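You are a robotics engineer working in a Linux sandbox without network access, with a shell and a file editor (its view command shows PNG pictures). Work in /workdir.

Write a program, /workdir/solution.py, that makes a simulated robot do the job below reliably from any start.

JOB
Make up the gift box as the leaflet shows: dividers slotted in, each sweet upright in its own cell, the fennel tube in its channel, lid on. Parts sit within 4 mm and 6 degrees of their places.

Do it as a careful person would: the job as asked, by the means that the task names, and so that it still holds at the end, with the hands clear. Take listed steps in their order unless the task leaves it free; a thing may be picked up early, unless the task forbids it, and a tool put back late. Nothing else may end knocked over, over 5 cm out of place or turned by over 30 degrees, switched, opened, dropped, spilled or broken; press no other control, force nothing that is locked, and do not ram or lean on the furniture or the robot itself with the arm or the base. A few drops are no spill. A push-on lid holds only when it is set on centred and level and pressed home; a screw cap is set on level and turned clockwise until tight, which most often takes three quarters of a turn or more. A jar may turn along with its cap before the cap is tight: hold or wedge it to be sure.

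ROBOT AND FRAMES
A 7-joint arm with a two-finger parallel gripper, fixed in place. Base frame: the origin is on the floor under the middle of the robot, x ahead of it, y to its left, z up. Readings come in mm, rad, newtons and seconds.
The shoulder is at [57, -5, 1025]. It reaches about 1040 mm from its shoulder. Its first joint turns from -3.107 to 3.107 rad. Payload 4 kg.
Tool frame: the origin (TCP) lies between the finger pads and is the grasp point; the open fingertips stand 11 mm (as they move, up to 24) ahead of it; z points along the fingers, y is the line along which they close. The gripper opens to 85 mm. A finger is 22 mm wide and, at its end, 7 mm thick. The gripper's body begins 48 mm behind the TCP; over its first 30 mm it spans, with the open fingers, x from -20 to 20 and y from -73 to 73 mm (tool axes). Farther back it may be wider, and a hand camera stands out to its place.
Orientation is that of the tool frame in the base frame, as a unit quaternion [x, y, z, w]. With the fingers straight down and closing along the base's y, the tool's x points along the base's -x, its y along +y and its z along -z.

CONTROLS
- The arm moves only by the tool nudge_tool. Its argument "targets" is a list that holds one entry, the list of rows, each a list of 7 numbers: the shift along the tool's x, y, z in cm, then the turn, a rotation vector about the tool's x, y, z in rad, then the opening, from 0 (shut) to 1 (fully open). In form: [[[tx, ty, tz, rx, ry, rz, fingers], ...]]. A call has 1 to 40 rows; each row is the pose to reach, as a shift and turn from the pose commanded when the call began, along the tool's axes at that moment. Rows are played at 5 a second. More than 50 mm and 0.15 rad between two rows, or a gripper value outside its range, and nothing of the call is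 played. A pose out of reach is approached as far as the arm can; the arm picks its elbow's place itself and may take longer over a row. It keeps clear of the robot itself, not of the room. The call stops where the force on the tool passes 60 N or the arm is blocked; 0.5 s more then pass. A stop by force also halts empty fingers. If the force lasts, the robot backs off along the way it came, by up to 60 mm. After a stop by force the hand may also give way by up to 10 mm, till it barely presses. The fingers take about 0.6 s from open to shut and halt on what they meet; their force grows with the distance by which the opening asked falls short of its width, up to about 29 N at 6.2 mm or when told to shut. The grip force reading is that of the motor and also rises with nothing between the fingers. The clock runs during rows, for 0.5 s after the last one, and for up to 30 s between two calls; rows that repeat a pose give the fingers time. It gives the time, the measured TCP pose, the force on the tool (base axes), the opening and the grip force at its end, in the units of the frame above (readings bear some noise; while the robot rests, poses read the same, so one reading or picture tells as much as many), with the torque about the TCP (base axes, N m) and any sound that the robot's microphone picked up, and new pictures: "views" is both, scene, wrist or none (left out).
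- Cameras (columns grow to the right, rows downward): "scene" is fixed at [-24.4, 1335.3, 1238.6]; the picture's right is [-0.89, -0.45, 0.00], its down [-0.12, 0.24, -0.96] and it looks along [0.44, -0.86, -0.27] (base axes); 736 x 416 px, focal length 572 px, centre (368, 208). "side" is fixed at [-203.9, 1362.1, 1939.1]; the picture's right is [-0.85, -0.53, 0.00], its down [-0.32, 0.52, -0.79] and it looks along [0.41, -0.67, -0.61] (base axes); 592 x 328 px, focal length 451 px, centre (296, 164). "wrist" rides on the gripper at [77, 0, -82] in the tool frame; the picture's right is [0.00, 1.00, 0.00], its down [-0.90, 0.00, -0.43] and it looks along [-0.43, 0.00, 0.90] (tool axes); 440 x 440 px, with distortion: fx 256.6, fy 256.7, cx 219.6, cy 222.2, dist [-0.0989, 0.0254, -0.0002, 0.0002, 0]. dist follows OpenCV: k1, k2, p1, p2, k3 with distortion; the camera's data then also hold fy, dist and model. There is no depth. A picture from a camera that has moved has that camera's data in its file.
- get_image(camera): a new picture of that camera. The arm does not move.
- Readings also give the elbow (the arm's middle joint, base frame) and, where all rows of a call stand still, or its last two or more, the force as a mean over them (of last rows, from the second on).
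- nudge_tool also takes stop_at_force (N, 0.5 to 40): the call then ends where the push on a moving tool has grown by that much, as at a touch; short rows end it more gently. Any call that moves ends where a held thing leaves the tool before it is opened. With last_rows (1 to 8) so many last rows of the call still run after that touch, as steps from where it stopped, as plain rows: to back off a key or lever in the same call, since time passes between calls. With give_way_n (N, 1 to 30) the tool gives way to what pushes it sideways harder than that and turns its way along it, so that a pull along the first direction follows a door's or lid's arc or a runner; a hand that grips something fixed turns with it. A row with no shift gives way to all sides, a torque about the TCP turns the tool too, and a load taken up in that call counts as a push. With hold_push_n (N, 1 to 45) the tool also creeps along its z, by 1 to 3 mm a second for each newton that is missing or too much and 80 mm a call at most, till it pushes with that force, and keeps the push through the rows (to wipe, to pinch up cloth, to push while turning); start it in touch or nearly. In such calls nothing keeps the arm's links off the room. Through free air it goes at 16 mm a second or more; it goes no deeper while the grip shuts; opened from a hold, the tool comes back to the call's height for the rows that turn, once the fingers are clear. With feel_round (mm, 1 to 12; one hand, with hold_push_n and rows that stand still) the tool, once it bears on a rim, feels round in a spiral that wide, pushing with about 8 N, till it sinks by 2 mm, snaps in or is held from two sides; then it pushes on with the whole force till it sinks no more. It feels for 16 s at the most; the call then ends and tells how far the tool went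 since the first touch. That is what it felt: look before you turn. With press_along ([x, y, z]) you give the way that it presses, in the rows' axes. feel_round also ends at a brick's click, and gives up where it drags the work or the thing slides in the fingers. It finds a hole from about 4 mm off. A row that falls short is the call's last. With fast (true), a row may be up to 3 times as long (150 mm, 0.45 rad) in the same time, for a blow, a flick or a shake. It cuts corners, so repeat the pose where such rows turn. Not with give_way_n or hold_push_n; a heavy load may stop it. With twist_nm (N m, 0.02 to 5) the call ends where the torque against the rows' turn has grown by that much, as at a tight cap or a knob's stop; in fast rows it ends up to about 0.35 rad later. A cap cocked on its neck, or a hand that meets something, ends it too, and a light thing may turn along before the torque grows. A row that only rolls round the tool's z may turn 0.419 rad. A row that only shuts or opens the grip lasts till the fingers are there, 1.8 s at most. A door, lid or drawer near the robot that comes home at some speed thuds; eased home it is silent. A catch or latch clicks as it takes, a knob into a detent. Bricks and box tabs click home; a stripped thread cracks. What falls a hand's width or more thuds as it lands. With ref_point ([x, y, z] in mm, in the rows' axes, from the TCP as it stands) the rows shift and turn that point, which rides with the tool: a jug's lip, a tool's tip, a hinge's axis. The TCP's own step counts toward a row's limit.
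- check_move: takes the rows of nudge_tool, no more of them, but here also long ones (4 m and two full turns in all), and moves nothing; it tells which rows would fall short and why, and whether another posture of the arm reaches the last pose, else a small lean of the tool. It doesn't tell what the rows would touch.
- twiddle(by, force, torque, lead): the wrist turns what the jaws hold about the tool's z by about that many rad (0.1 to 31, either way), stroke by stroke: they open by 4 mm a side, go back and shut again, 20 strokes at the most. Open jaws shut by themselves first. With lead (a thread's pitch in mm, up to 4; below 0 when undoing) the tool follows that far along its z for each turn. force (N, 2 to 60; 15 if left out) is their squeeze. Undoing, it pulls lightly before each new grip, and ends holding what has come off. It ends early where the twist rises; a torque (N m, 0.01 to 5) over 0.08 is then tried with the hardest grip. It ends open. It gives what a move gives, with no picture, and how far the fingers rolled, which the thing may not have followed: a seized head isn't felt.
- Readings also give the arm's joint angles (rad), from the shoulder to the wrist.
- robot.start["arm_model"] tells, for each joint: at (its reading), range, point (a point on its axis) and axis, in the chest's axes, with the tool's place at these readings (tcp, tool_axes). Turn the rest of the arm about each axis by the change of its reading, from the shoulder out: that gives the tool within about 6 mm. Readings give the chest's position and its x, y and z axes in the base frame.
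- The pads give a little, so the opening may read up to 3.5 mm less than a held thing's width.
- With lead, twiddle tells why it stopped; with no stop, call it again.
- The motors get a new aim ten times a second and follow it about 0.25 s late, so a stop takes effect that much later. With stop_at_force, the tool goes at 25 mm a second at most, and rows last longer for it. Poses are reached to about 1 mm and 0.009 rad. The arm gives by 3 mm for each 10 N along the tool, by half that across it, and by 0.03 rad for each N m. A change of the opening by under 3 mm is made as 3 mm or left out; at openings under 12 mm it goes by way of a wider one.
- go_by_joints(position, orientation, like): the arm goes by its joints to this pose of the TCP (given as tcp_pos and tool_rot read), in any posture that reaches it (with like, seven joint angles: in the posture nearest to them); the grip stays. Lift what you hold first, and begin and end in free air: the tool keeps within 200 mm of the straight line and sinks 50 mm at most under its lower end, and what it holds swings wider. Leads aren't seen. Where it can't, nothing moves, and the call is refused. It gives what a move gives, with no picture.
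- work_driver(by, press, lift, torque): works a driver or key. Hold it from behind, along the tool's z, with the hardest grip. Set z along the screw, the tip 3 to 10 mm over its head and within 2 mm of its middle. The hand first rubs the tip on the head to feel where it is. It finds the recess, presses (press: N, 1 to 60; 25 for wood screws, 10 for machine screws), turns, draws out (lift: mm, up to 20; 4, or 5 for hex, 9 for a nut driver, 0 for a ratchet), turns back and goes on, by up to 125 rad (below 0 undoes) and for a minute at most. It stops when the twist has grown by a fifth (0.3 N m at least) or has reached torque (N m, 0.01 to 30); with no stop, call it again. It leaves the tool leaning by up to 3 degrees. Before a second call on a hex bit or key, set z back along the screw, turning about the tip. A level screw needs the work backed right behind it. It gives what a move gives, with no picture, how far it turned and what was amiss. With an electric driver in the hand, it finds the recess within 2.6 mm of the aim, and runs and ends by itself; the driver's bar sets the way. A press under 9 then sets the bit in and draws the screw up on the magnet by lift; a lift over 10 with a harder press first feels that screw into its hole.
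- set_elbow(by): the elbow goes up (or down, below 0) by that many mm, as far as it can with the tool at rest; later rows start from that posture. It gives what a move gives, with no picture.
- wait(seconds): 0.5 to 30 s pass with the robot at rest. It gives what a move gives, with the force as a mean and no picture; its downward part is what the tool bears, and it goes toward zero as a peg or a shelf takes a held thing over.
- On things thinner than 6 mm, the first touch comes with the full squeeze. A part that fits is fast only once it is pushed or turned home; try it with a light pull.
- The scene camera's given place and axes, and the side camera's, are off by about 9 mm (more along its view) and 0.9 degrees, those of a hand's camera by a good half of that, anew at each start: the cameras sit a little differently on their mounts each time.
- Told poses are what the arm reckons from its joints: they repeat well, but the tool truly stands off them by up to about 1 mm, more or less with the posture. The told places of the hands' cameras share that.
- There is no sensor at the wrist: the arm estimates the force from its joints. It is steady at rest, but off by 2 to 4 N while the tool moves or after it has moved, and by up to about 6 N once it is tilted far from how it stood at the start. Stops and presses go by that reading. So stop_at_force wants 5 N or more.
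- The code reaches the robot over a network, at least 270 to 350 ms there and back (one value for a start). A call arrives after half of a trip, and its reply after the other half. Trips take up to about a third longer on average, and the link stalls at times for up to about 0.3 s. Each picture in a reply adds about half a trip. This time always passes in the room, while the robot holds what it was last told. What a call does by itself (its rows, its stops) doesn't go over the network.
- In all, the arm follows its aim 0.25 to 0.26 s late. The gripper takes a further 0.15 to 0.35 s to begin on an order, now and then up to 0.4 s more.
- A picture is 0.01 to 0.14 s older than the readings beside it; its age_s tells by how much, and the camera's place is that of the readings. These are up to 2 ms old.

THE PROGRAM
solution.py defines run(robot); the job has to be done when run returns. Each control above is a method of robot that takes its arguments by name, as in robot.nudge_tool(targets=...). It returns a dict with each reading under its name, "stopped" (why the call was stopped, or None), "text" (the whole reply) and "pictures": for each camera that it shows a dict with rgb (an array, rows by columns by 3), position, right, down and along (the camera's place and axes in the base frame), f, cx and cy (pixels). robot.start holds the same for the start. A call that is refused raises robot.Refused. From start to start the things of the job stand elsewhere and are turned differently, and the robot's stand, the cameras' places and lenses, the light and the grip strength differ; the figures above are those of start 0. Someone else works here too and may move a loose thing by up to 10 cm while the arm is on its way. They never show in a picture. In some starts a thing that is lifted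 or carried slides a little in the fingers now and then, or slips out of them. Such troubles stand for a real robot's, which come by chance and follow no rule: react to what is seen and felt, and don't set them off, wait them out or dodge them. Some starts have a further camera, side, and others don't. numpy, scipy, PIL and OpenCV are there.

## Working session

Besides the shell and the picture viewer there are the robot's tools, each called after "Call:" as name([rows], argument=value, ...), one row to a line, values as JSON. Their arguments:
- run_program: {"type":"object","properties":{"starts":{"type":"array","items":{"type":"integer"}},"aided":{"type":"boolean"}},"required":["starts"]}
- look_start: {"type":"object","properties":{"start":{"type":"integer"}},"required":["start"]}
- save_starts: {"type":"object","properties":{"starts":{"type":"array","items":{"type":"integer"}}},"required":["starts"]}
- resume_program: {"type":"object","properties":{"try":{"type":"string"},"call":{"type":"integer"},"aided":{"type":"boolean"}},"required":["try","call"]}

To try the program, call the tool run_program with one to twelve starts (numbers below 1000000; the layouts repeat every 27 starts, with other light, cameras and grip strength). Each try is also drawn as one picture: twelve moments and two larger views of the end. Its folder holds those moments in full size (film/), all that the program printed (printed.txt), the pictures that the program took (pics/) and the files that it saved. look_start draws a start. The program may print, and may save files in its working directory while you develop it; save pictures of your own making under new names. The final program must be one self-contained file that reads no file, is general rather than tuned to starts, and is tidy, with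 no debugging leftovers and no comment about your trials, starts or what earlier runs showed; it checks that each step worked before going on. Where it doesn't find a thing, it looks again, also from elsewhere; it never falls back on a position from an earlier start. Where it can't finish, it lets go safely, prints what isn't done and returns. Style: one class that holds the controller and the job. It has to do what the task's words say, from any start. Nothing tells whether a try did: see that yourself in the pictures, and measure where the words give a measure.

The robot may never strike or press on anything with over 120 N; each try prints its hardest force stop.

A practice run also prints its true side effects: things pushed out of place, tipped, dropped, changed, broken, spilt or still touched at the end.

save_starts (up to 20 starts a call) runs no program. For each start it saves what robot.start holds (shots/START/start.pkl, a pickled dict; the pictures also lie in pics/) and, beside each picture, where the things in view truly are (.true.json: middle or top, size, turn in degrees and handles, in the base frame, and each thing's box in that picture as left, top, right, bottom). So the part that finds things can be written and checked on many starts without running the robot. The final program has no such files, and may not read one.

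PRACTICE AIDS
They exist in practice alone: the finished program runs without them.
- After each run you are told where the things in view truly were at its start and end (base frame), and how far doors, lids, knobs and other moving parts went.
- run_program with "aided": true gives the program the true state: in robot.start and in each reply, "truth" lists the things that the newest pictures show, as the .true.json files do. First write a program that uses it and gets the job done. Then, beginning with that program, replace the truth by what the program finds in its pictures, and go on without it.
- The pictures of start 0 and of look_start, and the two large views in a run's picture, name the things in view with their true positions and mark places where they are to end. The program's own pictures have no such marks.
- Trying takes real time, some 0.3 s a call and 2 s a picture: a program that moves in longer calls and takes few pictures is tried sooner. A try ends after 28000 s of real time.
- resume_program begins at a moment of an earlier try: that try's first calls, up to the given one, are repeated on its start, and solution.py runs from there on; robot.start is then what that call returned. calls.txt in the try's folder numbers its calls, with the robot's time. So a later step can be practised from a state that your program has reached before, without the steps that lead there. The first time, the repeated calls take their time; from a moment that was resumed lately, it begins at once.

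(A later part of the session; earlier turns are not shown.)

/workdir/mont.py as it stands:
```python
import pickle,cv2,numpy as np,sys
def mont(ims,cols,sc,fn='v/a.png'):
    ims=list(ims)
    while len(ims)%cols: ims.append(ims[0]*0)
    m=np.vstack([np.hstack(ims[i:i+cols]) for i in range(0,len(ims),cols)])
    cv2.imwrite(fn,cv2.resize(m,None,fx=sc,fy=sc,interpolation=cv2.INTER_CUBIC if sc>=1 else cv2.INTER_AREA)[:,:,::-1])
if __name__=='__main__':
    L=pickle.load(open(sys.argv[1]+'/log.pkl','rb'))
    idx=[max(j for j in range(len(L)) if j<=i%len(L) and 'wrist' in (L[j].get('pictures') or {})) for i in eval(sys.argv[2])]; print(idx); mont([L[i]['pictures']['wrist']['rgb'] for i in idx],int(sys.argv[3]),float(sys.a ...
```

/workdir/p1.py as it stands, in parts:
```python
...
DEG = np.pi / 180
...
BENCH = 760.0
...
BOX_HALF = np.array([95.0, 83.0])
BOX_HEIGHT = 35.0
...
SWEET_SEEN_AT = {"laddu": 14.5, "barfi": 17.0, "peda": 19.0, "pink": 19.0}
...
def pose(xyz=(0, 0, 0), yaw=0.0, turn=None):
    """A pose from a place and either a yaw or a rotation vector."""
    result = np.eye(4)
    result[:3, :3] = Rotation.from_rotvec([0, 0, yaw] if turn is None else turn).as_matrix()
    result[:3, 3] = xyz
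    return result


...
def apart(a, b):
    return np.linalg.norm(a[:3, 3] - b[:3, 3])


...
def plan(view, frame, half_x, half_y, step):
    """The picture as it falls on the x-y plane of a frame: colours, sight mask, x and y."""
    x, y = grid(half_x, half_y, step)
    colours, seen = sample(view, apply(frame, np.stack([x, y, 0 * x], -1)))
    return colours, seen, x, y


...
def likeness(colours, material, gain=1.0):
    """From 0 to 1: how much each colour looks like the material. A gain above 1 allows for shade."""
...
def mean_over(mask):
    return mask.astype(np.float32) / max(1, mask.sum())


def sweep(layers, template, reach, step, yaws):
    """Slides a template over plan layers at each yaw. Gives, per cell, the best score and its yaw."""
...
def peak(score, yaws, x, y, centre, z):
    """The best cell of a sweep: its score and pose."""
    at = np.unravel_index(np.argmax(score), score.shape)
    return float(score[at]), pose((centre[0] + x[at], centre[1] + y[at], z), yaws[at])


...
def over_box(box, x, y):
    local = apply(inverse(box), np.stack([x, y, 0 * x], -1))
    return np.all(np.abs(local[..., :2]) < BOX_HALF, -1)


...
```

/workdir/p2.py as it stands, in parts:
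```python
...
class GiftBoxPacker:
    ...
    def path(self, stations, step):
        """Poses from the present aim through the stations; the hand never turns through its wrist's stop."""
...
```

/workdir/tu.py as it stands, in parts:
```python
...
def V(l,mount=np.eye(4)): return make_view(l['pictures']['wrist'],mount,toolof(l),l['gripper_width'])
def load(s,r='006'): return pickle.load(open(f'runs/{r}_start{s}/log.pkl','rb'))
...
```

Call:
resume_program(try="029_start21", call=246, aided=true)

```text
start 21: the program ran to its end; ended at 882 s after 71 calls; force stops 0; side effects: none; picture: runs/035_start21/film.png
truly, at the start (base frame, mm): open gift box middle [595.0, 83.0, 777.0], turned -42.0 degrees; long divider middle [629.0, 355.0, 778.0], turned 3.0 degrees; long divider middle [630.0, 330.0, 778.0], turned 3.0 degrees; short divider middle [631.0, 305.0, 778.0], turned 3.0 degrees; short divider middle [632.0, 280.0, 778.0], turned 3.0 degrees; short divider middle [634.0, 255.0, 778.0], turned 3.0 degrees; gift box lid middle [623.0, 478.0, 786.0], turned -87.0 degrees; orange laddu middle [507.0, -122.0, 778.0], turned -93.0 degrees; orange laddu middle [503.0, -186.0, 778.0], turned -93.0 degrees; orange laddu middle [499.0, -250.0, 778.0], turned -93.0 degrees; pistachio barfi middle [558.0, -125.0, 778.0], turned -93.0 degrees; pistachio barfi middle [555.0, -189.0, 778.0], turned -93.0 degrees; pistachio barfi middle [551.0, -253.0, 778.0], turned -93.0 degrees; brown peda middle [610.0, -128.0, 778.0], turned -93.0 degrees; brown peda middle [607.0, -192.0, 778.0], turned -93.0 degrees; brown peda middle [603.0, -256.0, 778.0], turned -93.0 degrees
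truly, at the end (base frame, mm): open gift box middle [596.0, 82.0, 777.0], turned -42.0 degrees; long divider middle [604.0, 91.0, 774.0], turned -42.0 degrees; long divider middle [573.0, 57.0, 774.0], turned -42.0 degrees; short divider middle [554.0, 104.0, 774.0], turned 49.0 degrees; short divider middle [589.0, 74.0, 774.0], turned 49.0 degrees; short divider middle [623.0, 43.0, 774.0], turned 49.0 degrees; gift box lid middle [623.0, 477.0, 786.0], turned -87.0 degrees; orange laddu middle [575.0, 24.0, 778.0], turned -35.0 degrees; orange laddu middle [572.0, 89.0, 778.0], turned -22.0 degrees; orange laddu middle [567.0, 155.0, 778.0], turned -101.0 degrees; pistachio barfi middle [610.0, -6.0, 778.0], turned -131.0 degrees; pistachio barfi middle [605.0, 59.0, 778.0], turned -41.0 degrees; pistachio barfi middle [602.0, 124.0, 778.0], turned -41.0 degrees; brown peda middle [638.0, 27.0, 778.0], turned -119.0 degrees; brown peda middle [508.0, 83.0, 778.0], turned -28.0 degrees; brown peda middle [636.0, 94.0, 778.0], turned -22.0 degrees
EXC
```

```bash
cd /workdir && d=$(ls -d runs/035*); echo $d; grep -v "  box (\|sweet?\|^#[0-9]* box\|calib" $d/dbg.txt | sed 's/stopped in row.*tool changed.*/STOP/;s/stopped in row.*left the tool.*/LEFT/;s/  */ /g' | cut -c1-120 | head -110
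```

```text
runs/035_start21
#3 find box 0.57 [622.2 332. ] 0.00
#7 find box 0.57 [623.4 332.2] 0.00
#11 find box 0.57 [623.2 331.5] 0.00
#15 find box 0.67 [574.3 784.2] 99.00
#20 find box 0.56 [622. 331.8] 0.00
#24 find box 0.57 [623.5 331.7] 0.00
#28 find box 0.57 [623.8 331.3] 0.00
#32 find box 0.67 [573. 784.5] 93.00
#37 find box 0.57 [621.5 332.2] 0.00
#41 find box 0.57 [623. 332.1] 0.00
#45 find box 0.57 [623.4 332. ] 0.00
#49 find box 0.67 [573.2 784.1] 93.00
#54 find box 0.57 [622. 331.8] 0.00
#58 find box 0.56 [623.7 331.8] 0.00
#62 find box 0.57 [623.3 331.9] 0.00
#66 find box 0.67 [573.3 784.7] 96.00
Traceback (most recent call last):
 File "solution.py", line 2078, in run
 try: _run(_Spy(robot))
 ~~~~^^^^^^^^^^^^^
 File "solution.py", line 2048, in run
 p.find_things()
 ~~~~~~~~~~~~~^^
 File "solution.py", line 1967, in find_things
 self.find_box(span=12.0, lift=4.0)
 ~~~~~~~~~~~~~^^^^^^^^^^^^^^^^^^^^^
 File "solution.py", line 1192, in find_box
 raise RuntimeError("the box's rim could not be made out")
RuntimeError: the box's rim could not be made out
```

```bash
cd /workdir && sed -n '/^def box_outline/,/^def channel_side/p' p1.py; cat tu.py; ls runs | tr '\n' ' ' | cut -c1-2500
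```

```text
def box_outline(view, box):
    """The edges that part the box from the cloth: its rim, or the foot of a wall that faces the camera."""
    eye = apply(inverse(box), view.camera[:3, 3])
    return [(axis, place, 0.0 if side * (eye[axis] - place) > 0 else z, start, end, side)
            for axis, place, z, start, end, side in rim_edges(BOX_HALF, BOX_HEIGHT, 5)]


def box_edges(view, box):
    """The rim's edges, but for those that are seen too close to another one."""
    eye = apply(inverse(box), view.camera[:3, 3])
    outer = [edge for edge in rim_edges(BOX_HALF, BOX_HEIGHT, 5)
             if not -1 < edge[5] * (eye[edge[0]] - edge[1]) < 12]
    return outer + rim_edges(BOX_HALF - CARD, BOX_HEIGHT, 3)


def refine_box(view, box, span=9.0, lift=0.6):
    """The box's pose from its rim, near a guess. None if too little of the rim is there."""
    for reach in (span, 3.0):
        hits = find_edges(view, box, box_outline(view, box), reach, "card")
        if len(hits) < 10:
            return None
        box = fit_edges(view, box, hits, reach / 4, (10, 10, lift, 0, 0, 0.1))
    for reach, tolerance in ((1.5, 0.5), (1.1, 0.25)):
        hits = find_edges(view, box, box_edges(view, box), reach)
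        if len(hits) < 10:
            return None
        box = fit_edges(view, box, hits, tolerance, (3, 3, lift, lift / 200, lift / 200, 0.03))
    hits = hits[np.abs(edge_errors(view.camera, box, hits)) < 0.6]
    if min(np.sum(hits[:, 3] == 0), np.sum(hits[:, 3] == 1)) < 6 or len(hits) < 24:
        return None
    return SimpleNamespace(pose=box, hits=hits)


def search_box(view, centre, radius):
    """The best place for an open box round a point: score and pose, with the channel on either side."""
    step, reach = 2.5, 140
    rim, seen, x, y = plan(view, pose((*centre[:2], BENCH + BOX_HEIGHT)), radius + reach, radius + reach, step)
    foot, foot_seen, _, _ = plan(view, pose((*centre[:2], BENCH)), radius + reach, radius + reach, step)
    card = likeness(rim, "card") * 2 - 1
    beyond = np.minimum(card, likeness(foot, "card") * 2 - 1)

    def template(u, v):
        out = np.maximum(np.abs(u) - BOX_HALF[0], np.abs(v) - BOX_HALF[1])
        inside = 0.8 * mean_over((out < -5) & (out > -35)) + 0.2 * mean_over((out < 0) & (out > -6))
        outside = 0.8 * mean_over((out > 6) & (out < 13)) + 0.2 * mean_over((out > 0) & (out < 6))
        return inside / 2, -outside / 2, -mean_over(out < -5) * 6

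    ribbon = cv2.erode(likeness(rim, "ribbon"), np.ones((2, 2)))
    layers = (card * seen, beyond * (seen & foot_seen), ribbon * seen)
    score, yaws = sweep(layers, template, reach, step, np.arange(0, 180, 3) * DEG)
    return peak(np.where(np.hypot(x, y) <= radius, score, -1), yaws, x, y, centre, BENCH)


def channel_side(view, box):
from p1 import *
exec(open("p1b.py").read())
import pickle,time
from mont import mont
np.set_printoptions(linewidth=200,suppress=True,precision=2)
def toolof(l):
    T=pose(l['tcp_pos']); T[:3,:3]=Rotation.from_quat(l['tool_rot']).as_matrix(); return T
def V(l,mount=np.eye(4)): return make_view(l['pictures']['wrist'],mount,toolof(l),l['gripper_width'])
def load(s,r='006'): return pickle.load(open(f'runs/{r}_start{s}/log.pkl','rb'))
SS=(1,3,5,8,10,11,12,13,18,22)
def err(P,t,per=360): return np.r_[P[:2,3]-t['centre'][:2],P[2,3]-760,wrap(yaw_of(P)/DEG-t['yaw'],per)]
003_start0 004_start6 005_start6 006_start1 006_start10 006_start11 006_start12 006_start13 006_start18 006_start22 006_start3 006_start5 006_start8 007_start1 007_start6 008_start6 009_start0 009_start10 009_start13 009_start22 009_start23 009_start8 010_start6 011_start0 011_start1 011_start2 011_start3 011_start4 011_start5 012_start3 013_start2 014_start4 015_start2 016_start2 017_start2 018_start4 019_start4 020_start4 021_start4 022_start14 022_start15 022_start16 022_start17 022_start7 022_start9 023_start16 024_start16 025_start14 025_start19 025_start20 025_start21 025_start24 025_start25 025_start26 026_start19 027_start19 028_start19 028_start21 029_start1 029_start21 029_start24 030_start1 030_start19 030_start6 031_start1 031_start12 031_start19 032_start1 032_start12 032_start19 033_start12 033_start19 033_start7 034_start16 034_start3 034_start7 035_start21 
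```

```bash
cd /workdir && cat > t22.py <<'EOF'
from tu import *
import glob,os
if not os.path.exists('wide.pkl'):
    D=[]
    for d in sorted(glob.glob('runs/025_*')+glob.glob('runs/022_*')+['runs/029_start21','runs/029_start24','runs/035_start21']):
        L=pickle.load(open(d+'/log.pkl','rb')); n=0
        for i,l in enumerate(L):
            if 'wrist' not in (l.get('pictures') or {}) or not l.get('truth'): continue
            v=V(l); b=[t for t in l['truth'] if t['name']=='open gift box']
            if v.camera[2,3]<BENCH+270 or not b: continue
            if [t for t in l['truth'] if 'lid' in t['name'] and np.hypot(*(np.array(t['centre'])-b[0]['centre'])[:2])<100]: continue
            B=pose((*b[0]['centre'][:2],BENCH),b[0]['yaw']*DEG)
            seen=plan(v,B@pose((0,0,35)),105,93,5)[1].mean()
            fill=sum(over_box(B,np.array(t['centre'][0]),np.array(t['centre'][1])) for t in l['truth'] if t['size'][0]<40)
            if seen>0.9 and ('035' not in d or n<3): v.rgb=v.rgb.astype(np.uint8); D.append((d[5:],i,v,B,int(fill),seen)); n+=1
    pickle.dump(D,open('wide.pkl','wb'))
D=pickle.load(open('wide.pkl','rb'))
for e in D: e[2].rgb=e[2].rgb.astype(np.float32)
def search_box2(view, centre, radius):
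    step, reach = 2.5, 140
    rim, seen, x, y = plan(view, pose((*centre[:2], BENCH + BOX_HEIGHT)), radius + reach, radius + reach, step)
    foot, foot_seen, _, _ = plan(view, pose((*centre[:2], BENCH)), radius + reach, radius + reach, step)
    card = likeness(rim, "card") * 2 - 1
    beyond = np.minimum(card, likeness(foot, "card") * 2 - 1)
    sweets = np.max([likeness(rim, kind, 1.5) for kind in SWEET_SEEN_AT if kind != "pink"], 0)
    packed = np.maximum(card, cv2.dilate(cv2.morphologyEx(sweets, cv2.MORPH_OPEN, np.ones((4, 4))), np.ones((K, K))) * 2 - 1)
    def template(u, v):
        out = np.maximum(np.abs(u) - BOX_HALF[0], np.abs(v) - BOX_HALF[1])
        outside = 0.8 * mean_over((out > 6) & (out < 13)) + 0.2 * mean_over((out > 0) & (out < 6))
        return (0.5-W) * mean_over((out < -5) & (out > -35)), W * mean_over((out < 0) & (out > -6)), -outside / 2, -mean_over(out < -5) * R
    ribbon = cv2.erode(likeness(rim, "ribbon"), np.ones((2, 2)))
    layers = (packed * seen, card * seen, beyond * (seen & foot_seen), ribbon * seen)
    score, yaws = sweep(layers, template, reach, step, np.arange(0, 180, 3) * DEG)
    return peak(np.where(np.hypot(x, y) <= radius, score, -1), yaws, x, y, centre, BENCH)
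if __name__=='__main__':
    print(len(D),np.bincount([e[4] for e in D]))
    for name,f,K,W,R in (('old',search_box,0,0,0),('a',search_box2,1,0.1,0),('b',search_box2,7,0.1,6),('c',search_box2,7,0.25,6),('d',search_box2,7,0.25,3)):
        r=np.array([(e[4],)+(lambda s:(s[0],apart(s[1],e[3])))(f(e[2],e[3][:3,3],25)) for e in D])
        print(name,' '.join('f%d-%d: %.2f/%.2f e%.0f'%(a,b,*np.percentile(r[(r[:,0]>=a)&(r[:,0]<=b),1],(0,50)),r[(r[:,0]>=a)&(r[:,0]<=b),2].max()) for a,b in ((0,0),(1,4),(5,7),(8,9)) if ((r[:,0]>=a)&(r[:,0]<=b)).any()))
EOF
time python3 t22.py
```

```text
92 [82  0  0  0  0  0  0  0  0 10]
old f0-0: 0.73/0.90 e15 f8-9: 0.58/0.61 e10
a f0-0: 0.73/0.90 e15 f8-9: 0.61/0.68 e10
b f0-0: 0.73/0.90 e15 f8-9: 0.68/0.74 e10
c f0-0: 0.60/0.87 e15 f8-9: 0.60/0.71 e10
d f0-0: 0.60/0.87 e15 f8-9: 0.60/0.71 e10
real	3m2.143s
user	3m1.084s
sys	0m0.892s
```

```bash
cd /workdir && wc -l p1.py p1b.py p2.py x.py && cat b.sh bx.sh && cat t22.py && grep -n "def search_box" -A48 p1.py
```

```text
   739 p1.py
   161 p1b.py
  1110 p2.py
    42 x.py
  2052 total
#!/bin/bash
cd /workdir
if [ "$1" = final ]; then cat p1.py p1b.py p2.py | grep -v '# DBG$' > solution.py; else cat p1.py p1b.py p2.py dbg.py > solution.py; fi
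python3 -c "import ast;ast.parse(open('solution.py').read())"
#!/bin/bash
cd /workdir; cat p1.py p1b.py p2.py x.py dbg.py > solution.py; python3 -c "import ast;ast.parse(open('solution.py').read())"
from tu import *
import glob,os
if not os.path.exists('wide.pkl'):
    D=[]
    for d in sorted(glob.glob('runs/025_*')+glob.glob('runs/022_*')+['runs/029_start21','runs/029_start24','runs/035_start21']):
        L=pickle.load(open(d+'/log.pkl','rb')); n=0
        for i,l in enumerate(L):
            if 'wrist' not in (l.get('pictures') or {}) or not l.get('truth'): continue
            v=V(l); b=[t for t in l['truth'] if t['name']=='open gift box']
            if v.camera[2,3]<BENCH+270 or not b: continue
            if [t for t in l['truth'] if 'lid' in t['name'] and np.hypot(*(np.array(t['centre'])-b[0]['centre'])[:2])<100]: continue
            B=pose((*b[0]['centre'][:2],BENCH),b[0]['yaw']*DEG)
            seen=plan(v,B@pose((0,0,35)),105,93,5)[1].mean()
            fill=sum(over_box(B,np.array(t['centre'][0]),np.array(t['centre'][1])) for t in l['truth'] if t['size'][0]<40)
            if seen>0.9 and ('035' not in d or n<3): v.rgb=v.rgb.astype(np.uint8); D.append((d[5:],i,v,B,int(fill),seen)); n+=1
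    pickle.dump(D,open('wide.pkl','wb'))
D=pickle.load(open('wide.pkl','rb'))
for e in D: e[2].rgb=e[2].rgb.astype(np.float32)
def search_box2(view, centre, radius):
    step, reach = 2.5, 140
    rim, seen, x, y = plan(view, pose((*centre[:2], BENCH + BOX_HEIGHT)), radius + reach, radius + reach, step)
    foot, foot_seen, _, _ = plan(view, pose((*centre[:2], BENCH)), radius + reach, radius + reach, step)
    card = likeness(rim, "card") * 2 - 1
    beyond = np.minimum(card, likeness(foot, "card") * 2 - 1)
    sweets = np.max([likeness(rim, kind, 1.5) for kind in SWEET_SEEN_AT if kind != "pink"], 0)
    packed = np.maximum(card, cv2.dilate(cv2.morphologyEx(sweets, cv2.MORPH_OPEN, np.ones((4, 4))), np.ones((K, K))) * 2 - 1)
    def template(u, v):
        out = np.maximum(np.abs(u) - BOX_HALF[0], np.abs(v) - BOX_HALF[1])
        outside = 0.8 * mean_over((out > 6) & (out < 13)) + 0.2 * mean_over((out > 0) & (out < 6))
        return (0.5-W) * mean_over((out < -5) & (out > -35)), W * mean_over((out < 0) & (out > -6)), -outside / 2, -mean_over(out < -5) * R
    ribbon = cv2.erode(likeness(rim, "ribbon"), np.ones((2, 2)))
    layers = (packed * seen, card * seen, beyond * (seen & foot_seen), ribbon * seen)
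    score, yaws = sweep(layers, template, reach, step, np.arange(0, 180, 3) * DEG)
    return peak(np.where(np.hypot(x, y) <= radius, score, -1), yaws, x, y, centre, BENCH)
if __name__=='__main__':
    print(len(D),np.bincount([e[4] for e in D]))
    for name,f,K,W,R in (('old',search_box,0,0,0),('a',search_box2,1,0.1,0),('b',search_box2,7,0.1,6),('c',search_box2,7,0.25,6),('d',search_box2,7,0.25,3)):
        r=np.array([(e[4],)+(lambda s:(s[0],apart(s[1],e[3])))(f(e[2],e[3][:3,3],25)) for e in D])
        print(name,' '.join('f%d-%d: %.2f/%.2f e%.0f'%(a,b,*np.percentile(r[(r[:,0]>=a)&(r[:,0]<=b),1],(0,50)),r[(r[:,0]>=a)&(r[:,0]<=b),2].max()) for a,b in ((0,0),(1,4),(5,7),(8,9)) if ((r[:,0]>=a)&(r[:,0]<=b)).any()))
430:def search_box(view, centre, radius):
431-    """The best place for an open box round a point: score and pose, with the channel on either side."""
432-    step, reach = 2.5, 140
433-    rim, seen, x, y = plan(view, pose((*centre[:2], BENCH + BOX_HEIGHT)), radius + reach, radius + reach, step)
434-    foot, foot_seen, _, _ = plan(view, pose((*centre[:2], BENCH)), radius + reach, radius + reach, step)
435-    card = likeness(rim, "card") * 2 - 1
436-    beyond = np.minimum(card, likeness(foot, "card") * 2 - 1)
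437-
438-    def template(u, v):
439-        out = np.maximum(np.abs(u) - BOX_HALF[0], np.abs(v) - BOX_HALF[1])
440-        inside = 0.8 * mean_over((out < -5) & (out > -35)) + 0.2 * mean_over((out < 0) & (out > -6))
441-        outside = 0.8 * mean_over((out > 6) & (out < 13)) + 0.2 * mean_over((out > 0) & (out < 6))
442-        return inside / 2, -outside / 2, -mean_over(out < -5) * 6
443-
444-    ribbon = cv2.erode(likeness(rim, "ribbon"), np.ones((2, 2)))
445-    layers = (card * seen, beyond * (seen & foot_seen), ribbon * seen)
446-    score, yaws = sweep(layers, template, reach, step, np.arange(0, 180, 3) * DEG)
447-    return peak(np.where(np.hypot(x, y) <= radius, score, -1), yaws, x, y, centre, BENCH)
448-
449-
450-def channel_side(view, box):
451-    """Above 0 where the channel's wall shows on the frame's +y side, below 0 on the other."""
452-    strengths = []
453-    for side in (1, -1):
454-        colours, seen, _, y = plan(view, box @ pose((0, side * CHANNEL_WALL_Y, GRID_TOP)), 80, 4, 0.5)
455-        shade = np.log(cv2.blur(colours.sum(2), (12, 1)) + 10)
456-        steps = np.abs(shade[3:] - shade[:-3]).max(0)[seen.all(0)]
457-        strengths.append(np.percentile(steps, 25) if len(steps) > 80 else np.nan)
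458-    return strengths[0] - strengths[1]
459-
460-
461-def calibrate(sightings, mount, box):
462-    """The camera's true place on the hand, from edges of the same box seen from several sides.
463-
464-    A sighting is a view and a fit. Gives the mount, the box's pose and the worst view's misfit.
465-    """
466-    def solved(change):
467-        return (mount @ pose(change[:3], turn=change[3:6] / 200),
468-                pose((*box[:2, 3] + change[6:8], BENCH), yaw_of(box) + change[8] / 200))
469-
470-    def misfits(change):
471-        new_mount, new_box = solved(change)
472-        return [edge_errors(view.told @ new_mount, aligned(new_box, fit.pose), fit.hits) for view, fit in sightings]
473-
474-    change = least_squares(lambda c: np.concatenate(misfits(c) + [0.05 * c[:6]]), np.zeros(9),
475-                           loss="soft_l1", f_scale=0.3).x
476-    return *solved(change), max(np.median(np.abs(errors)) for errors in misfits(change))
477-
478-
```

```bash
cd /workdir && grep -n "def " p1.py p1b.py p2.py | awk -F: '{printf "%s:%s:%s\n",$1,$2,$3}' | sed 's/    def /  /; s/(.*//' | tr '\n' ' ' ; cat x.py
```

```text
p1.py:75:def best_of p1.py:80:def cheapest p1.py:85:def wrap p1.py:89:def pose p1.py:97:def inverse p1.py:101:def apply p1.py:105:def yaw_of p1.py:109:def tilt_of p1.py:113:def turn_of p1.py:117:def shifted p1.py:121:def apart p1.py:125:def aligned p1.py:130:def lengthwise p1.py:135:def corners p1.py:139:def tip_length p1.py:144:def bearing p1.py:149:def outward p1.py:154:def hand_axes p1.py:159:def hand_pose p1.py:164:def heading_and_lean p1.py:171:def stretch p1.py:175:def in_reach p1.py:179:def twist p1.py:184:def eye_pose p1.py:199:def make_view p1.py:220:def project p1.py:232:def altered p1.py:236:def hide p1.py:242:def sample p1.py:249:def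 grid p1.py:254:def plan p1.py:261:def ramp p1.py:265:def likeness p1.py:271:  near p1.py:299:def mean_over p1.py:303:def sweep p1.py:317:def peak p1.py:325:def find_edges p1.py:363:def edge_errors p1.py:371:def fit_edges p1.py:375:  moved p1.py:378:  errors p1.py:387:def rim_edges p1.py:392:def over_box p1.py:397:def box_outline p1.py:404:def box_edges p1.py:412:def refine_box p1.py:430:def search_box p1.py:438:  template p1.py:450:def channel_side p1.py:461:def calibrate p1.py:466:  solved p1.py:470:  misfits p1.py:481:def search_rack p1.py:489:  template p1.py:499:def refine_rack p1.py:513:def half_crossing p1.py:523:def shows_divider p1.py:531:def trace_divider p1.py:582:def search_sweets p1.py:593:  template p1.py:607:def refine_sweet p1.py:621:  template p1.py:636:def shows_cup p1.py:644:def ground_at p1.py:651:def search_tube p1.py:658:  template p1.py:669:def refine_tube p1.py:695:def search_lid p1.py:700:  template p1.py:713:def ribbon_edges p1.py:722:def refine_lid p1b.py:5:def turned_shape p1b.py:20:def sweet_shape p1b.py:30:def divider_shape p1b.py:45:def strokes p1b.py:52:def evidence p1b.py:63:def fit_shape p1b.py:69:  scores p1b.py:94:def fit_sweet p1b.py:102:def fit_tube p1b.py:114:def search_fallen_divider p1b.py:120:  template p1b.py:129:def notched p1b.py:143:def fit_divider p2.py:6:def finger_outline p2.py:16:def hand_outline p2.py:24:def box_blocks p2.py:32:def headroom p2.py:45:def room_to_grip p2.py:50:def divider_outline p2.py:55:def awkward p2.py:60:def unmasked p2.py:68:  __init__ p2.py:83:  read p2.py:88:  path p2.py:106:  play p2.py:128:  move p2.py:139:  travel p2.py:147:  lower p2.py:153:  rise p2.py:156:  feel_home p2.py:167:  grip p2.py:173:  grip_softly p2.py:187:  lift p2.py:194:  let_go p2.py:199:  put_back p2.py:211:  slide p2.py:227: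  view p2.py:233:  look_over p2.py:240:  look_round p2.py:245:  survey p2.py:249:  find p2.py:269:  box_blocks p2.py:272:  look_at_box p2.py:276:  find_box p2.py:294:  calibrate_camera p2.py:317:  box_in p2.py:325:  check_box p2.py:334:  hover p2.py:355:  find_rack p2.py:364:  check_rack p2.py:372:  in_box p2.py:376:  divider_is_in p2.py:390:  take_divider p2.py:411:  see_held_divider p2.py:420:  carry_divider p2.py:421:      seat p2.py:454:  slot_divider p2.py:467:  other_dividers p2.py:472:  divider_blocks p2.py:480:  board_edge p2.py:485:  see_fallen_divider p2.py:487:      without_others p2.py:493:      search p2.py:506:  edge_pose p2.py:521:  plan_divider_grasp p2.py:550:  fetch_divider p2.py:581:  drag_divider p2.py:590:  push_upright p2.py:600:  rescue_divider p2.py:635:  sweet_in_cell p2.py:644:  sweet_is_in p2.py:649:  loose_sweets p2.py:653:  set_down_pose p2.py:662:  plan_sweet_grasp p2.py:677:  take_sweet p2.py:679:      search p2.py:708:  carry_sweet p2.py:709:      release p2.py:729:  centre_sweet p2.py:743:  cell_is_filled p2.py:751:  place_sweet p2.py:762:  boxed_sweets p2.py:767:  see_fallen_sweet p2.py:769:      fit p2.py:789:  plan_fallen_grasp p2.py:814:  near_leaflet p2.py:818:  plan_righting p2.py:831:  rescue_sweet p2.py:864:  tube_place p2.py:867:  tube_offset p2.py:879:  tube_is_in p2.py:883:  tube_hand p2.py:892:  find_tube p2.py:893:      search p2.py:899:  carry_tube p2.py:920:      release p2.py:937:  rescue_tube p2.py:961:  centre_tube p2.py:970:  lay_tube p2.py:983:  lid_pose p2.py:987:  lid_place p2.py:990:  lid_is_on p2.py:996:  see_lid p2.py:998:      search p2.py:1007:  take_lid p2.py:1031:  seat_lid p2.py:1045:  close_lid p2.py:1058:  achieve p2.py:1065:  find_things p2.py:1070:  slot_dividers p2.py:1075:  fill_cells p2.py:1083:  run p2.py:1100: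  withdraw p2.py:1109:def run 
SEED = 1
def drop_on(p, stations, rng, step=25.0, share=None):
    poses = p.path(stations, step)
    k = int(round((rng.uniform(-0.1, 1.1) if share is None else share) * len(poses)))
    poses = (poses + poses[-1:] * 12)[:k + 4] if k > 0 else [p.aim] * 3; poses += poses[-1:] * 3
    wide = min(85, p.width + 14)
    rows = [[*(inverse(p.aim) @ e)[:3, 3] / 10, *turn_of(inverse(p.aim) @ e), (wide if i >= k - 1 else p.opening) / 85] for i, e in enumerate(poses)]
    p.read(p.robot.nudge_tool(targets=[np.array(rows).tolist()], views="none"))
    p.last_seen[p.load.name] = p.load.last_at = (p.tool @ p.load.held)[:3, 3]
    dbg("DROP", p.load.name, k, p.load.last_at)
    p.aim = p.tool; p.load = None; p.opening = wide
    p.rise(25)

class Clumsy(GiftBoxPacker):
    tube = [0.55, 0.75, 0.9, 1.1]
    lid = [0.0, 0.45, 0.7, 0.9]
    def hover(self, place, bottom, go):
        if self.load and self.load.name == "fennel tube" and self.tube:
            goal = place(self.load.held)
            lowest = apply(goal @ self.load.held, self.load.outline)[:, 2].min()
            drop_on(self, [shifted(goal, dz=bottom - lowest)], None, share=self.tube.pop(0))
            return None
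        return super().hover(place, bottom, go)
    def seat_lid(self):
        if self.lid:
            goal = shifted(self.lid_pose(self.lid_place(), self.load.held), dz=25)
            return drop_on(self, [shifted(e, dz=max(0, TRAVEL_HEIGHT - e[2, 3])) for e in (self.aim, goal)] + [goal], None, share=self.lid.pop(0))
        super().seat_lid()
    def achieve(self, attempt, is_done, *which):
        for _ in range(9):
            attempt(*which)
            if is_done(*which): return
        raise RuntimeError("several tries failed")

def run(robot):
    p = Clumsy(robot)
    p.find_things()
    p.served = {cell for _, cell in CELLS}
    p.achieve(p.lay_tube, p.tube_is_in)
    p.fill_cells()
    p.achieve(p.close_lid, p.lid_is_on)
```

```bash
cd /workdir && sed -n 1,74p p1.py && sed -n 245,324p p1.py && sed -n 384,429p p1.py
```

```text
"""Make up the gift box as the leaflet shows: dividers, sweets, fennel tube, lid.

Lengths are in mm and angles in rad. A pose is a 4 x 4 matrix in the base frame.
The box's frame has its origin in the middle of its underside, x along its long
side and y toward the channel.
"""
from functools import lru_cache
from itertools import product
from types import SimpleNamespace

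import cv2
import numpy as np
from scipy.ndimage import gaussian_filter1d
from scipy.optimize import least_squares
from scipy.spatial.transform import Rotation

DEG = np.pi / 180

# The workplace and the parts.
BENCH = 760.0
BOARD = BENCH + 8
TRAY = BENCH + 4
BOX_HALF = np.array([95.0, 83.0])
BOX_HEIGHT = 35.0
CARD = 3.0
CHANNEL_WALL_Y = 59.5
CHANNEL_Y = 70.5
DIVIDER_HEIGHT = 20.0
FLOOR = 4.0
GRID_TOP = FLOOR + DIVIDER_HEIGHT
LONG, SHORT = 182.0, 136.0
NOTCHES = {LONG: (-46, 0, 46), SHORT: (-23, 23)}
RACK_ROWS = (50, 25, 0, -25, -50)
BOARD_SIDE, BOARD_END = 100.0, -65.0
BESIDE_BOARD = 17.0
SWEET_WIDTH, SWEET_HEIGHT = 35.0, 28.0
SWEET_GRIPPED_AT = 9.5
SWEET_SEEN_AT = {"laddu": 14.5, "barfi": 17.0, "peda": 19.0, "pink": 19.0}
TUBE_LENGTH, TUBE_WIDTH, TUBE_CAP = 116.0, 15.5, 15.0
TUBE_OUTLINE = np.array(list(product((-1, 1), repeat=3))) * [TUBE_LENGTH, TUBE_WIDTH, TUBE_WIDTH] / 2
LID_HALF = np.array([99.5, 87.5])
LID_HEIGHT = 18.3
LID_ON = BOX_HEIGHT + 2.5
RIBBON_HALF = 8.0

# The leaflet: where the dividers go (length, x, y, yaw) and the rows of sweets, from the channel on.
DIVIDERS = ((LONG, 0, 12, 0), (LONG, 0, -34, 0),
            (SHORT, -46, -11, 90 * DEG), (SHORT, 0, -11, 90 * DEG), (SHORT, 46, -11, 90 * DEG))
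CELL_X = (-69, -23, 23, 69)
ROWS = ((35, ("laddu", "barfi", "peda", "pink")),
        (-11, ("pink", "laddu", "barfi", "peda")),
        (-57, ("peda", "pink", "laddu", "barfi")))
CELLS = [(kind, (x, y)) for y, kinds in ROWS for x, kind in zip(CELL_X, kinds)]

# The arm and the hand.
SHOULDER = np.array([60.0, 0.0, 1025.0])
WRIST_TO_TCP = 310.0
STRETCH = (250.0, 716.0)
CAMERA_IN_TOOL = np.array([77.0, 0.0, -82.0])
FULL_OPENING = 85.0
TRAVEL_HEIGHT = BENCH + 110
CARRY_HEIGHT = BENCH + BOX_HEIGHT + 8
SURVEY_SPOTS = ((540, 170), (540, -110), (540, 470))
SEARCH_SHIFTS = ((0, 0, 0), (0, -110, 0), (0, 110, 0), (-100, 0, 0), (100, 0, 0))
ROLLS = np.arange(-20, 21, 2) * DEG
FALLEN_PITCHES = np.array([-20, -10, 0, 12, 24]) * DEG
RIGHTING_PITCHES = np.array([12, 25, 35, 45, 55, 63]) * DEG
SWEET_SCORE = 0.68
BROAD_PATCH = np.ones((45, 45), np.uint8)
TRIES = 4


# ---------------------------------------------------------------- geometry

    colours = cv2.remap(view.rgb, where, None, cv2.INTER_CUBIC)
    return np.maximum(colours, 0), cv2.remap(view.free, where, None, cv2.INTER_NEAREST) > 0


def grid(half_x, half_y, step):
    nx, ny = int(half_x / step), int(half_y / step)
    return np.meshgrid(np.arange(-nx, nx + 1) * step, np.arange(-ny, ny + 1) * step)


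def plan(view, frame, half_x, half_y, step):
    """The picture as it falls on the x-y plane of a frame: colours, sight mask, x and y."""
    x, y = grid(half_x, half_y, step)
    colours, seen = sample(view, apply(frame, np.stack([x, y, 0 * x], -1)))
    return colours, seen, x, y


def ramp(value, zero, one):
    return np.clip((value - zero) / (one - zero), 0, 1)


def likeness(colours, material, gain=1.0):
    """From 0 to 1: how much each colour looks like the material. A gain above 1 allows for shade."""
    colours = np.ascontiguousarray(colours, np.float32)
    hue, sat, val = np.moveaxis(cv2.cvtColor(colours + 1, cv2.COLOR_RGB2HSV), -1, 0)
    glare, val = ramp(val, 235, 250), gain * val

    def near(middle, half, soft):
        return ramp(np.abs(wrap(hue - middle, 360)), half + soft, half)

    if material == "card":
        return near(35, 15, 12) * ramp(sat, 0.14, 0.26)
    if material == "white":
        return ramp(sat, 0.30, 0.16) * ramp(val, 50, 110)
    if material == "divider":  # in colours scaled to make its lit edge 200
        bluish = (colours[..., 2] + 1) / (colours[..., 0] + 1)
        return ramp(sat, 0.2, 0.1) * ramp(val, 130, 200) * ramp(bluish, 1.10, 1.04)
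    if material == "ribbon":
        return near(0, 9, 9) * ramp(sat, 0.40, 0.58) * ramp(val, 25, 45)
    if material == "laddu":
        return near(29, 8, 5) * ramp(sat, 0.58, 0.68) * ramp(val, 60, 90)
    if material == "barfi":
        return near(88, 24, 14) * ramp(sat, 0.20, 0.32) * ramp(val, 25, 50)
    if material == "peda":
        return near(17, 9, 5) * ramp(sat, 0.20, 0.31) * ramp(sat, 0.80, 0.70) * ramp(val, 20, 35)
    if material == "sprinkle":
        return near(78, 30, 8) * ramp(sat, 0.10, 0.20)
    if material == "pink":
        tinted = ramp(sat, 0.08 - 0.06 * glare, 0.16 - 0.1 * glare) * ramp(sat, 0.66, 0.54)
        return near(332 - 10 * glare, 16 + 10 * glare, 10) * tinted * ramp(val, 70, 110)
    if material == "cap":
        return near(46, 7, 4) * ramp(sat, 0.42, 0.55) * ramp(val, 50, 90)
    return near(85, 35, 15) * ramp(sat, 0.08, 0.16) * ramp(val, 60, 100)  # fennel


def mean_over(mask):
    return mask.astype(np.float32) / max(1, mask.sum())


def sweep(layers, template, reach, step, yaws):
    """Slides a template over plan layers at each yaw. Gives, per cell, the best score and its yaw."""
    x, y = grid(reach, reach, step)
    best = np.full(layers[0].shape, -np.inf, np.float32)
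    best_yaw = np.zeros(layers[0].shape)
    for yaw in yaws:
        u, v = np.cos(yaw) * x + np.sin(yaw) * y, np.cos(yaw) * y - np.sin(yaw) * x
        score = sum(cv2.filter2D(layer.astype(np.float32), -1, kernel, borderType=cv2.BORDER_CONSTANT)
                    for layer, kernel in zip(layers, template(u, v)))
        best_yaw[score > best] = yaw
        best = np.maximum(best, score)
    return best, best_yaw


def peak(score, yaws, x, y, centre, z):
    """The best cell of a sweep: its score and pose."""
    at = np.unravel_index(np.argmax(score), score.shape)
    return float(score[at]), pose((centre[0] + x[at], centre[1] + y[at], z), yaws[at])


# ---------------------------------------------------------------- edges


# ---------------------------------------------------------------- the box

def rim_edges(half, z, margin):
    return [(axis, side * half[axis], z, margin - half[1 - axis], half[1 - axis] - margin, side)
            for axis in (0, 1) for side in (-1, 1)]


def over_box(box, x, y):
    local = apply(inverse(box), np.stack([x, y, 0 * x], -1))
    return np.all(np.abs(local[..., :2]) < BOX_HALF, -1)


def box_outline(view, box):
    """The edges that part the box from the cloth: its rim, or the foot of a wall that faces the camera."""
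    eye = apply(inverse(box), view.camera[:3, 3])
    return [(axis, place, 0.0 if side * (eye[axis] - place) > 0 else z, start, end, side)
            for axis, place, z, start, end, side in rim_edges(BOX_HALF, BOX_HEIGHT, 5)]


def box_edges(view, box):
    """The rim's edges, but for those that are seen too close to another one."""
    eye = apply(inverse(box), view.camera[:3, 3])
    outer = [edge for edge in rim_edges(BOX_HALF, BOX_HEIGHT, 5)
             if not -1 < edge[5] * (eye[edge[0]] - edge[1]) < 12]
    return outer + rim_edges(BOX_HALF - CARD, BOX_HEIGHT, 3)


def refine_box(view, box, span=9.0, lift=0.6):
    """The box's pose from its rim, near a guess. None if too little of the rim is there."""
    for reach in (span, 3.0):
        hits = find_edges(view, box, box_outline(view, box), reach, "card")
        if len(hits) < 10:
            return None
        box = fit_edges(view, box, hits, reach / 4, (10, 10, lift, 0, 0, 0.1))
    for reach, tolerance in ((1.5, 0.5), (1.1, 0.25)):
        hits = find_edges(view, box, box_edges(view, box), reach)
        if len(hits) < 10:
            return None
        box = fit_edges(view, box, hits, tolerance, (3, 3, lift, lift / 200, lift / 200, 0.03))
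    hits = hits[np.abs(edge_errors(view.camera, box, hits)) < 0.6]
    if min(np.sum(hits[:, 3] == 0), np.sum(hits[:, 3] == 1)) < 6 or len(hits) < 24:
        return None
    return SimpleNamespace(pose=box, hits=hits)
```

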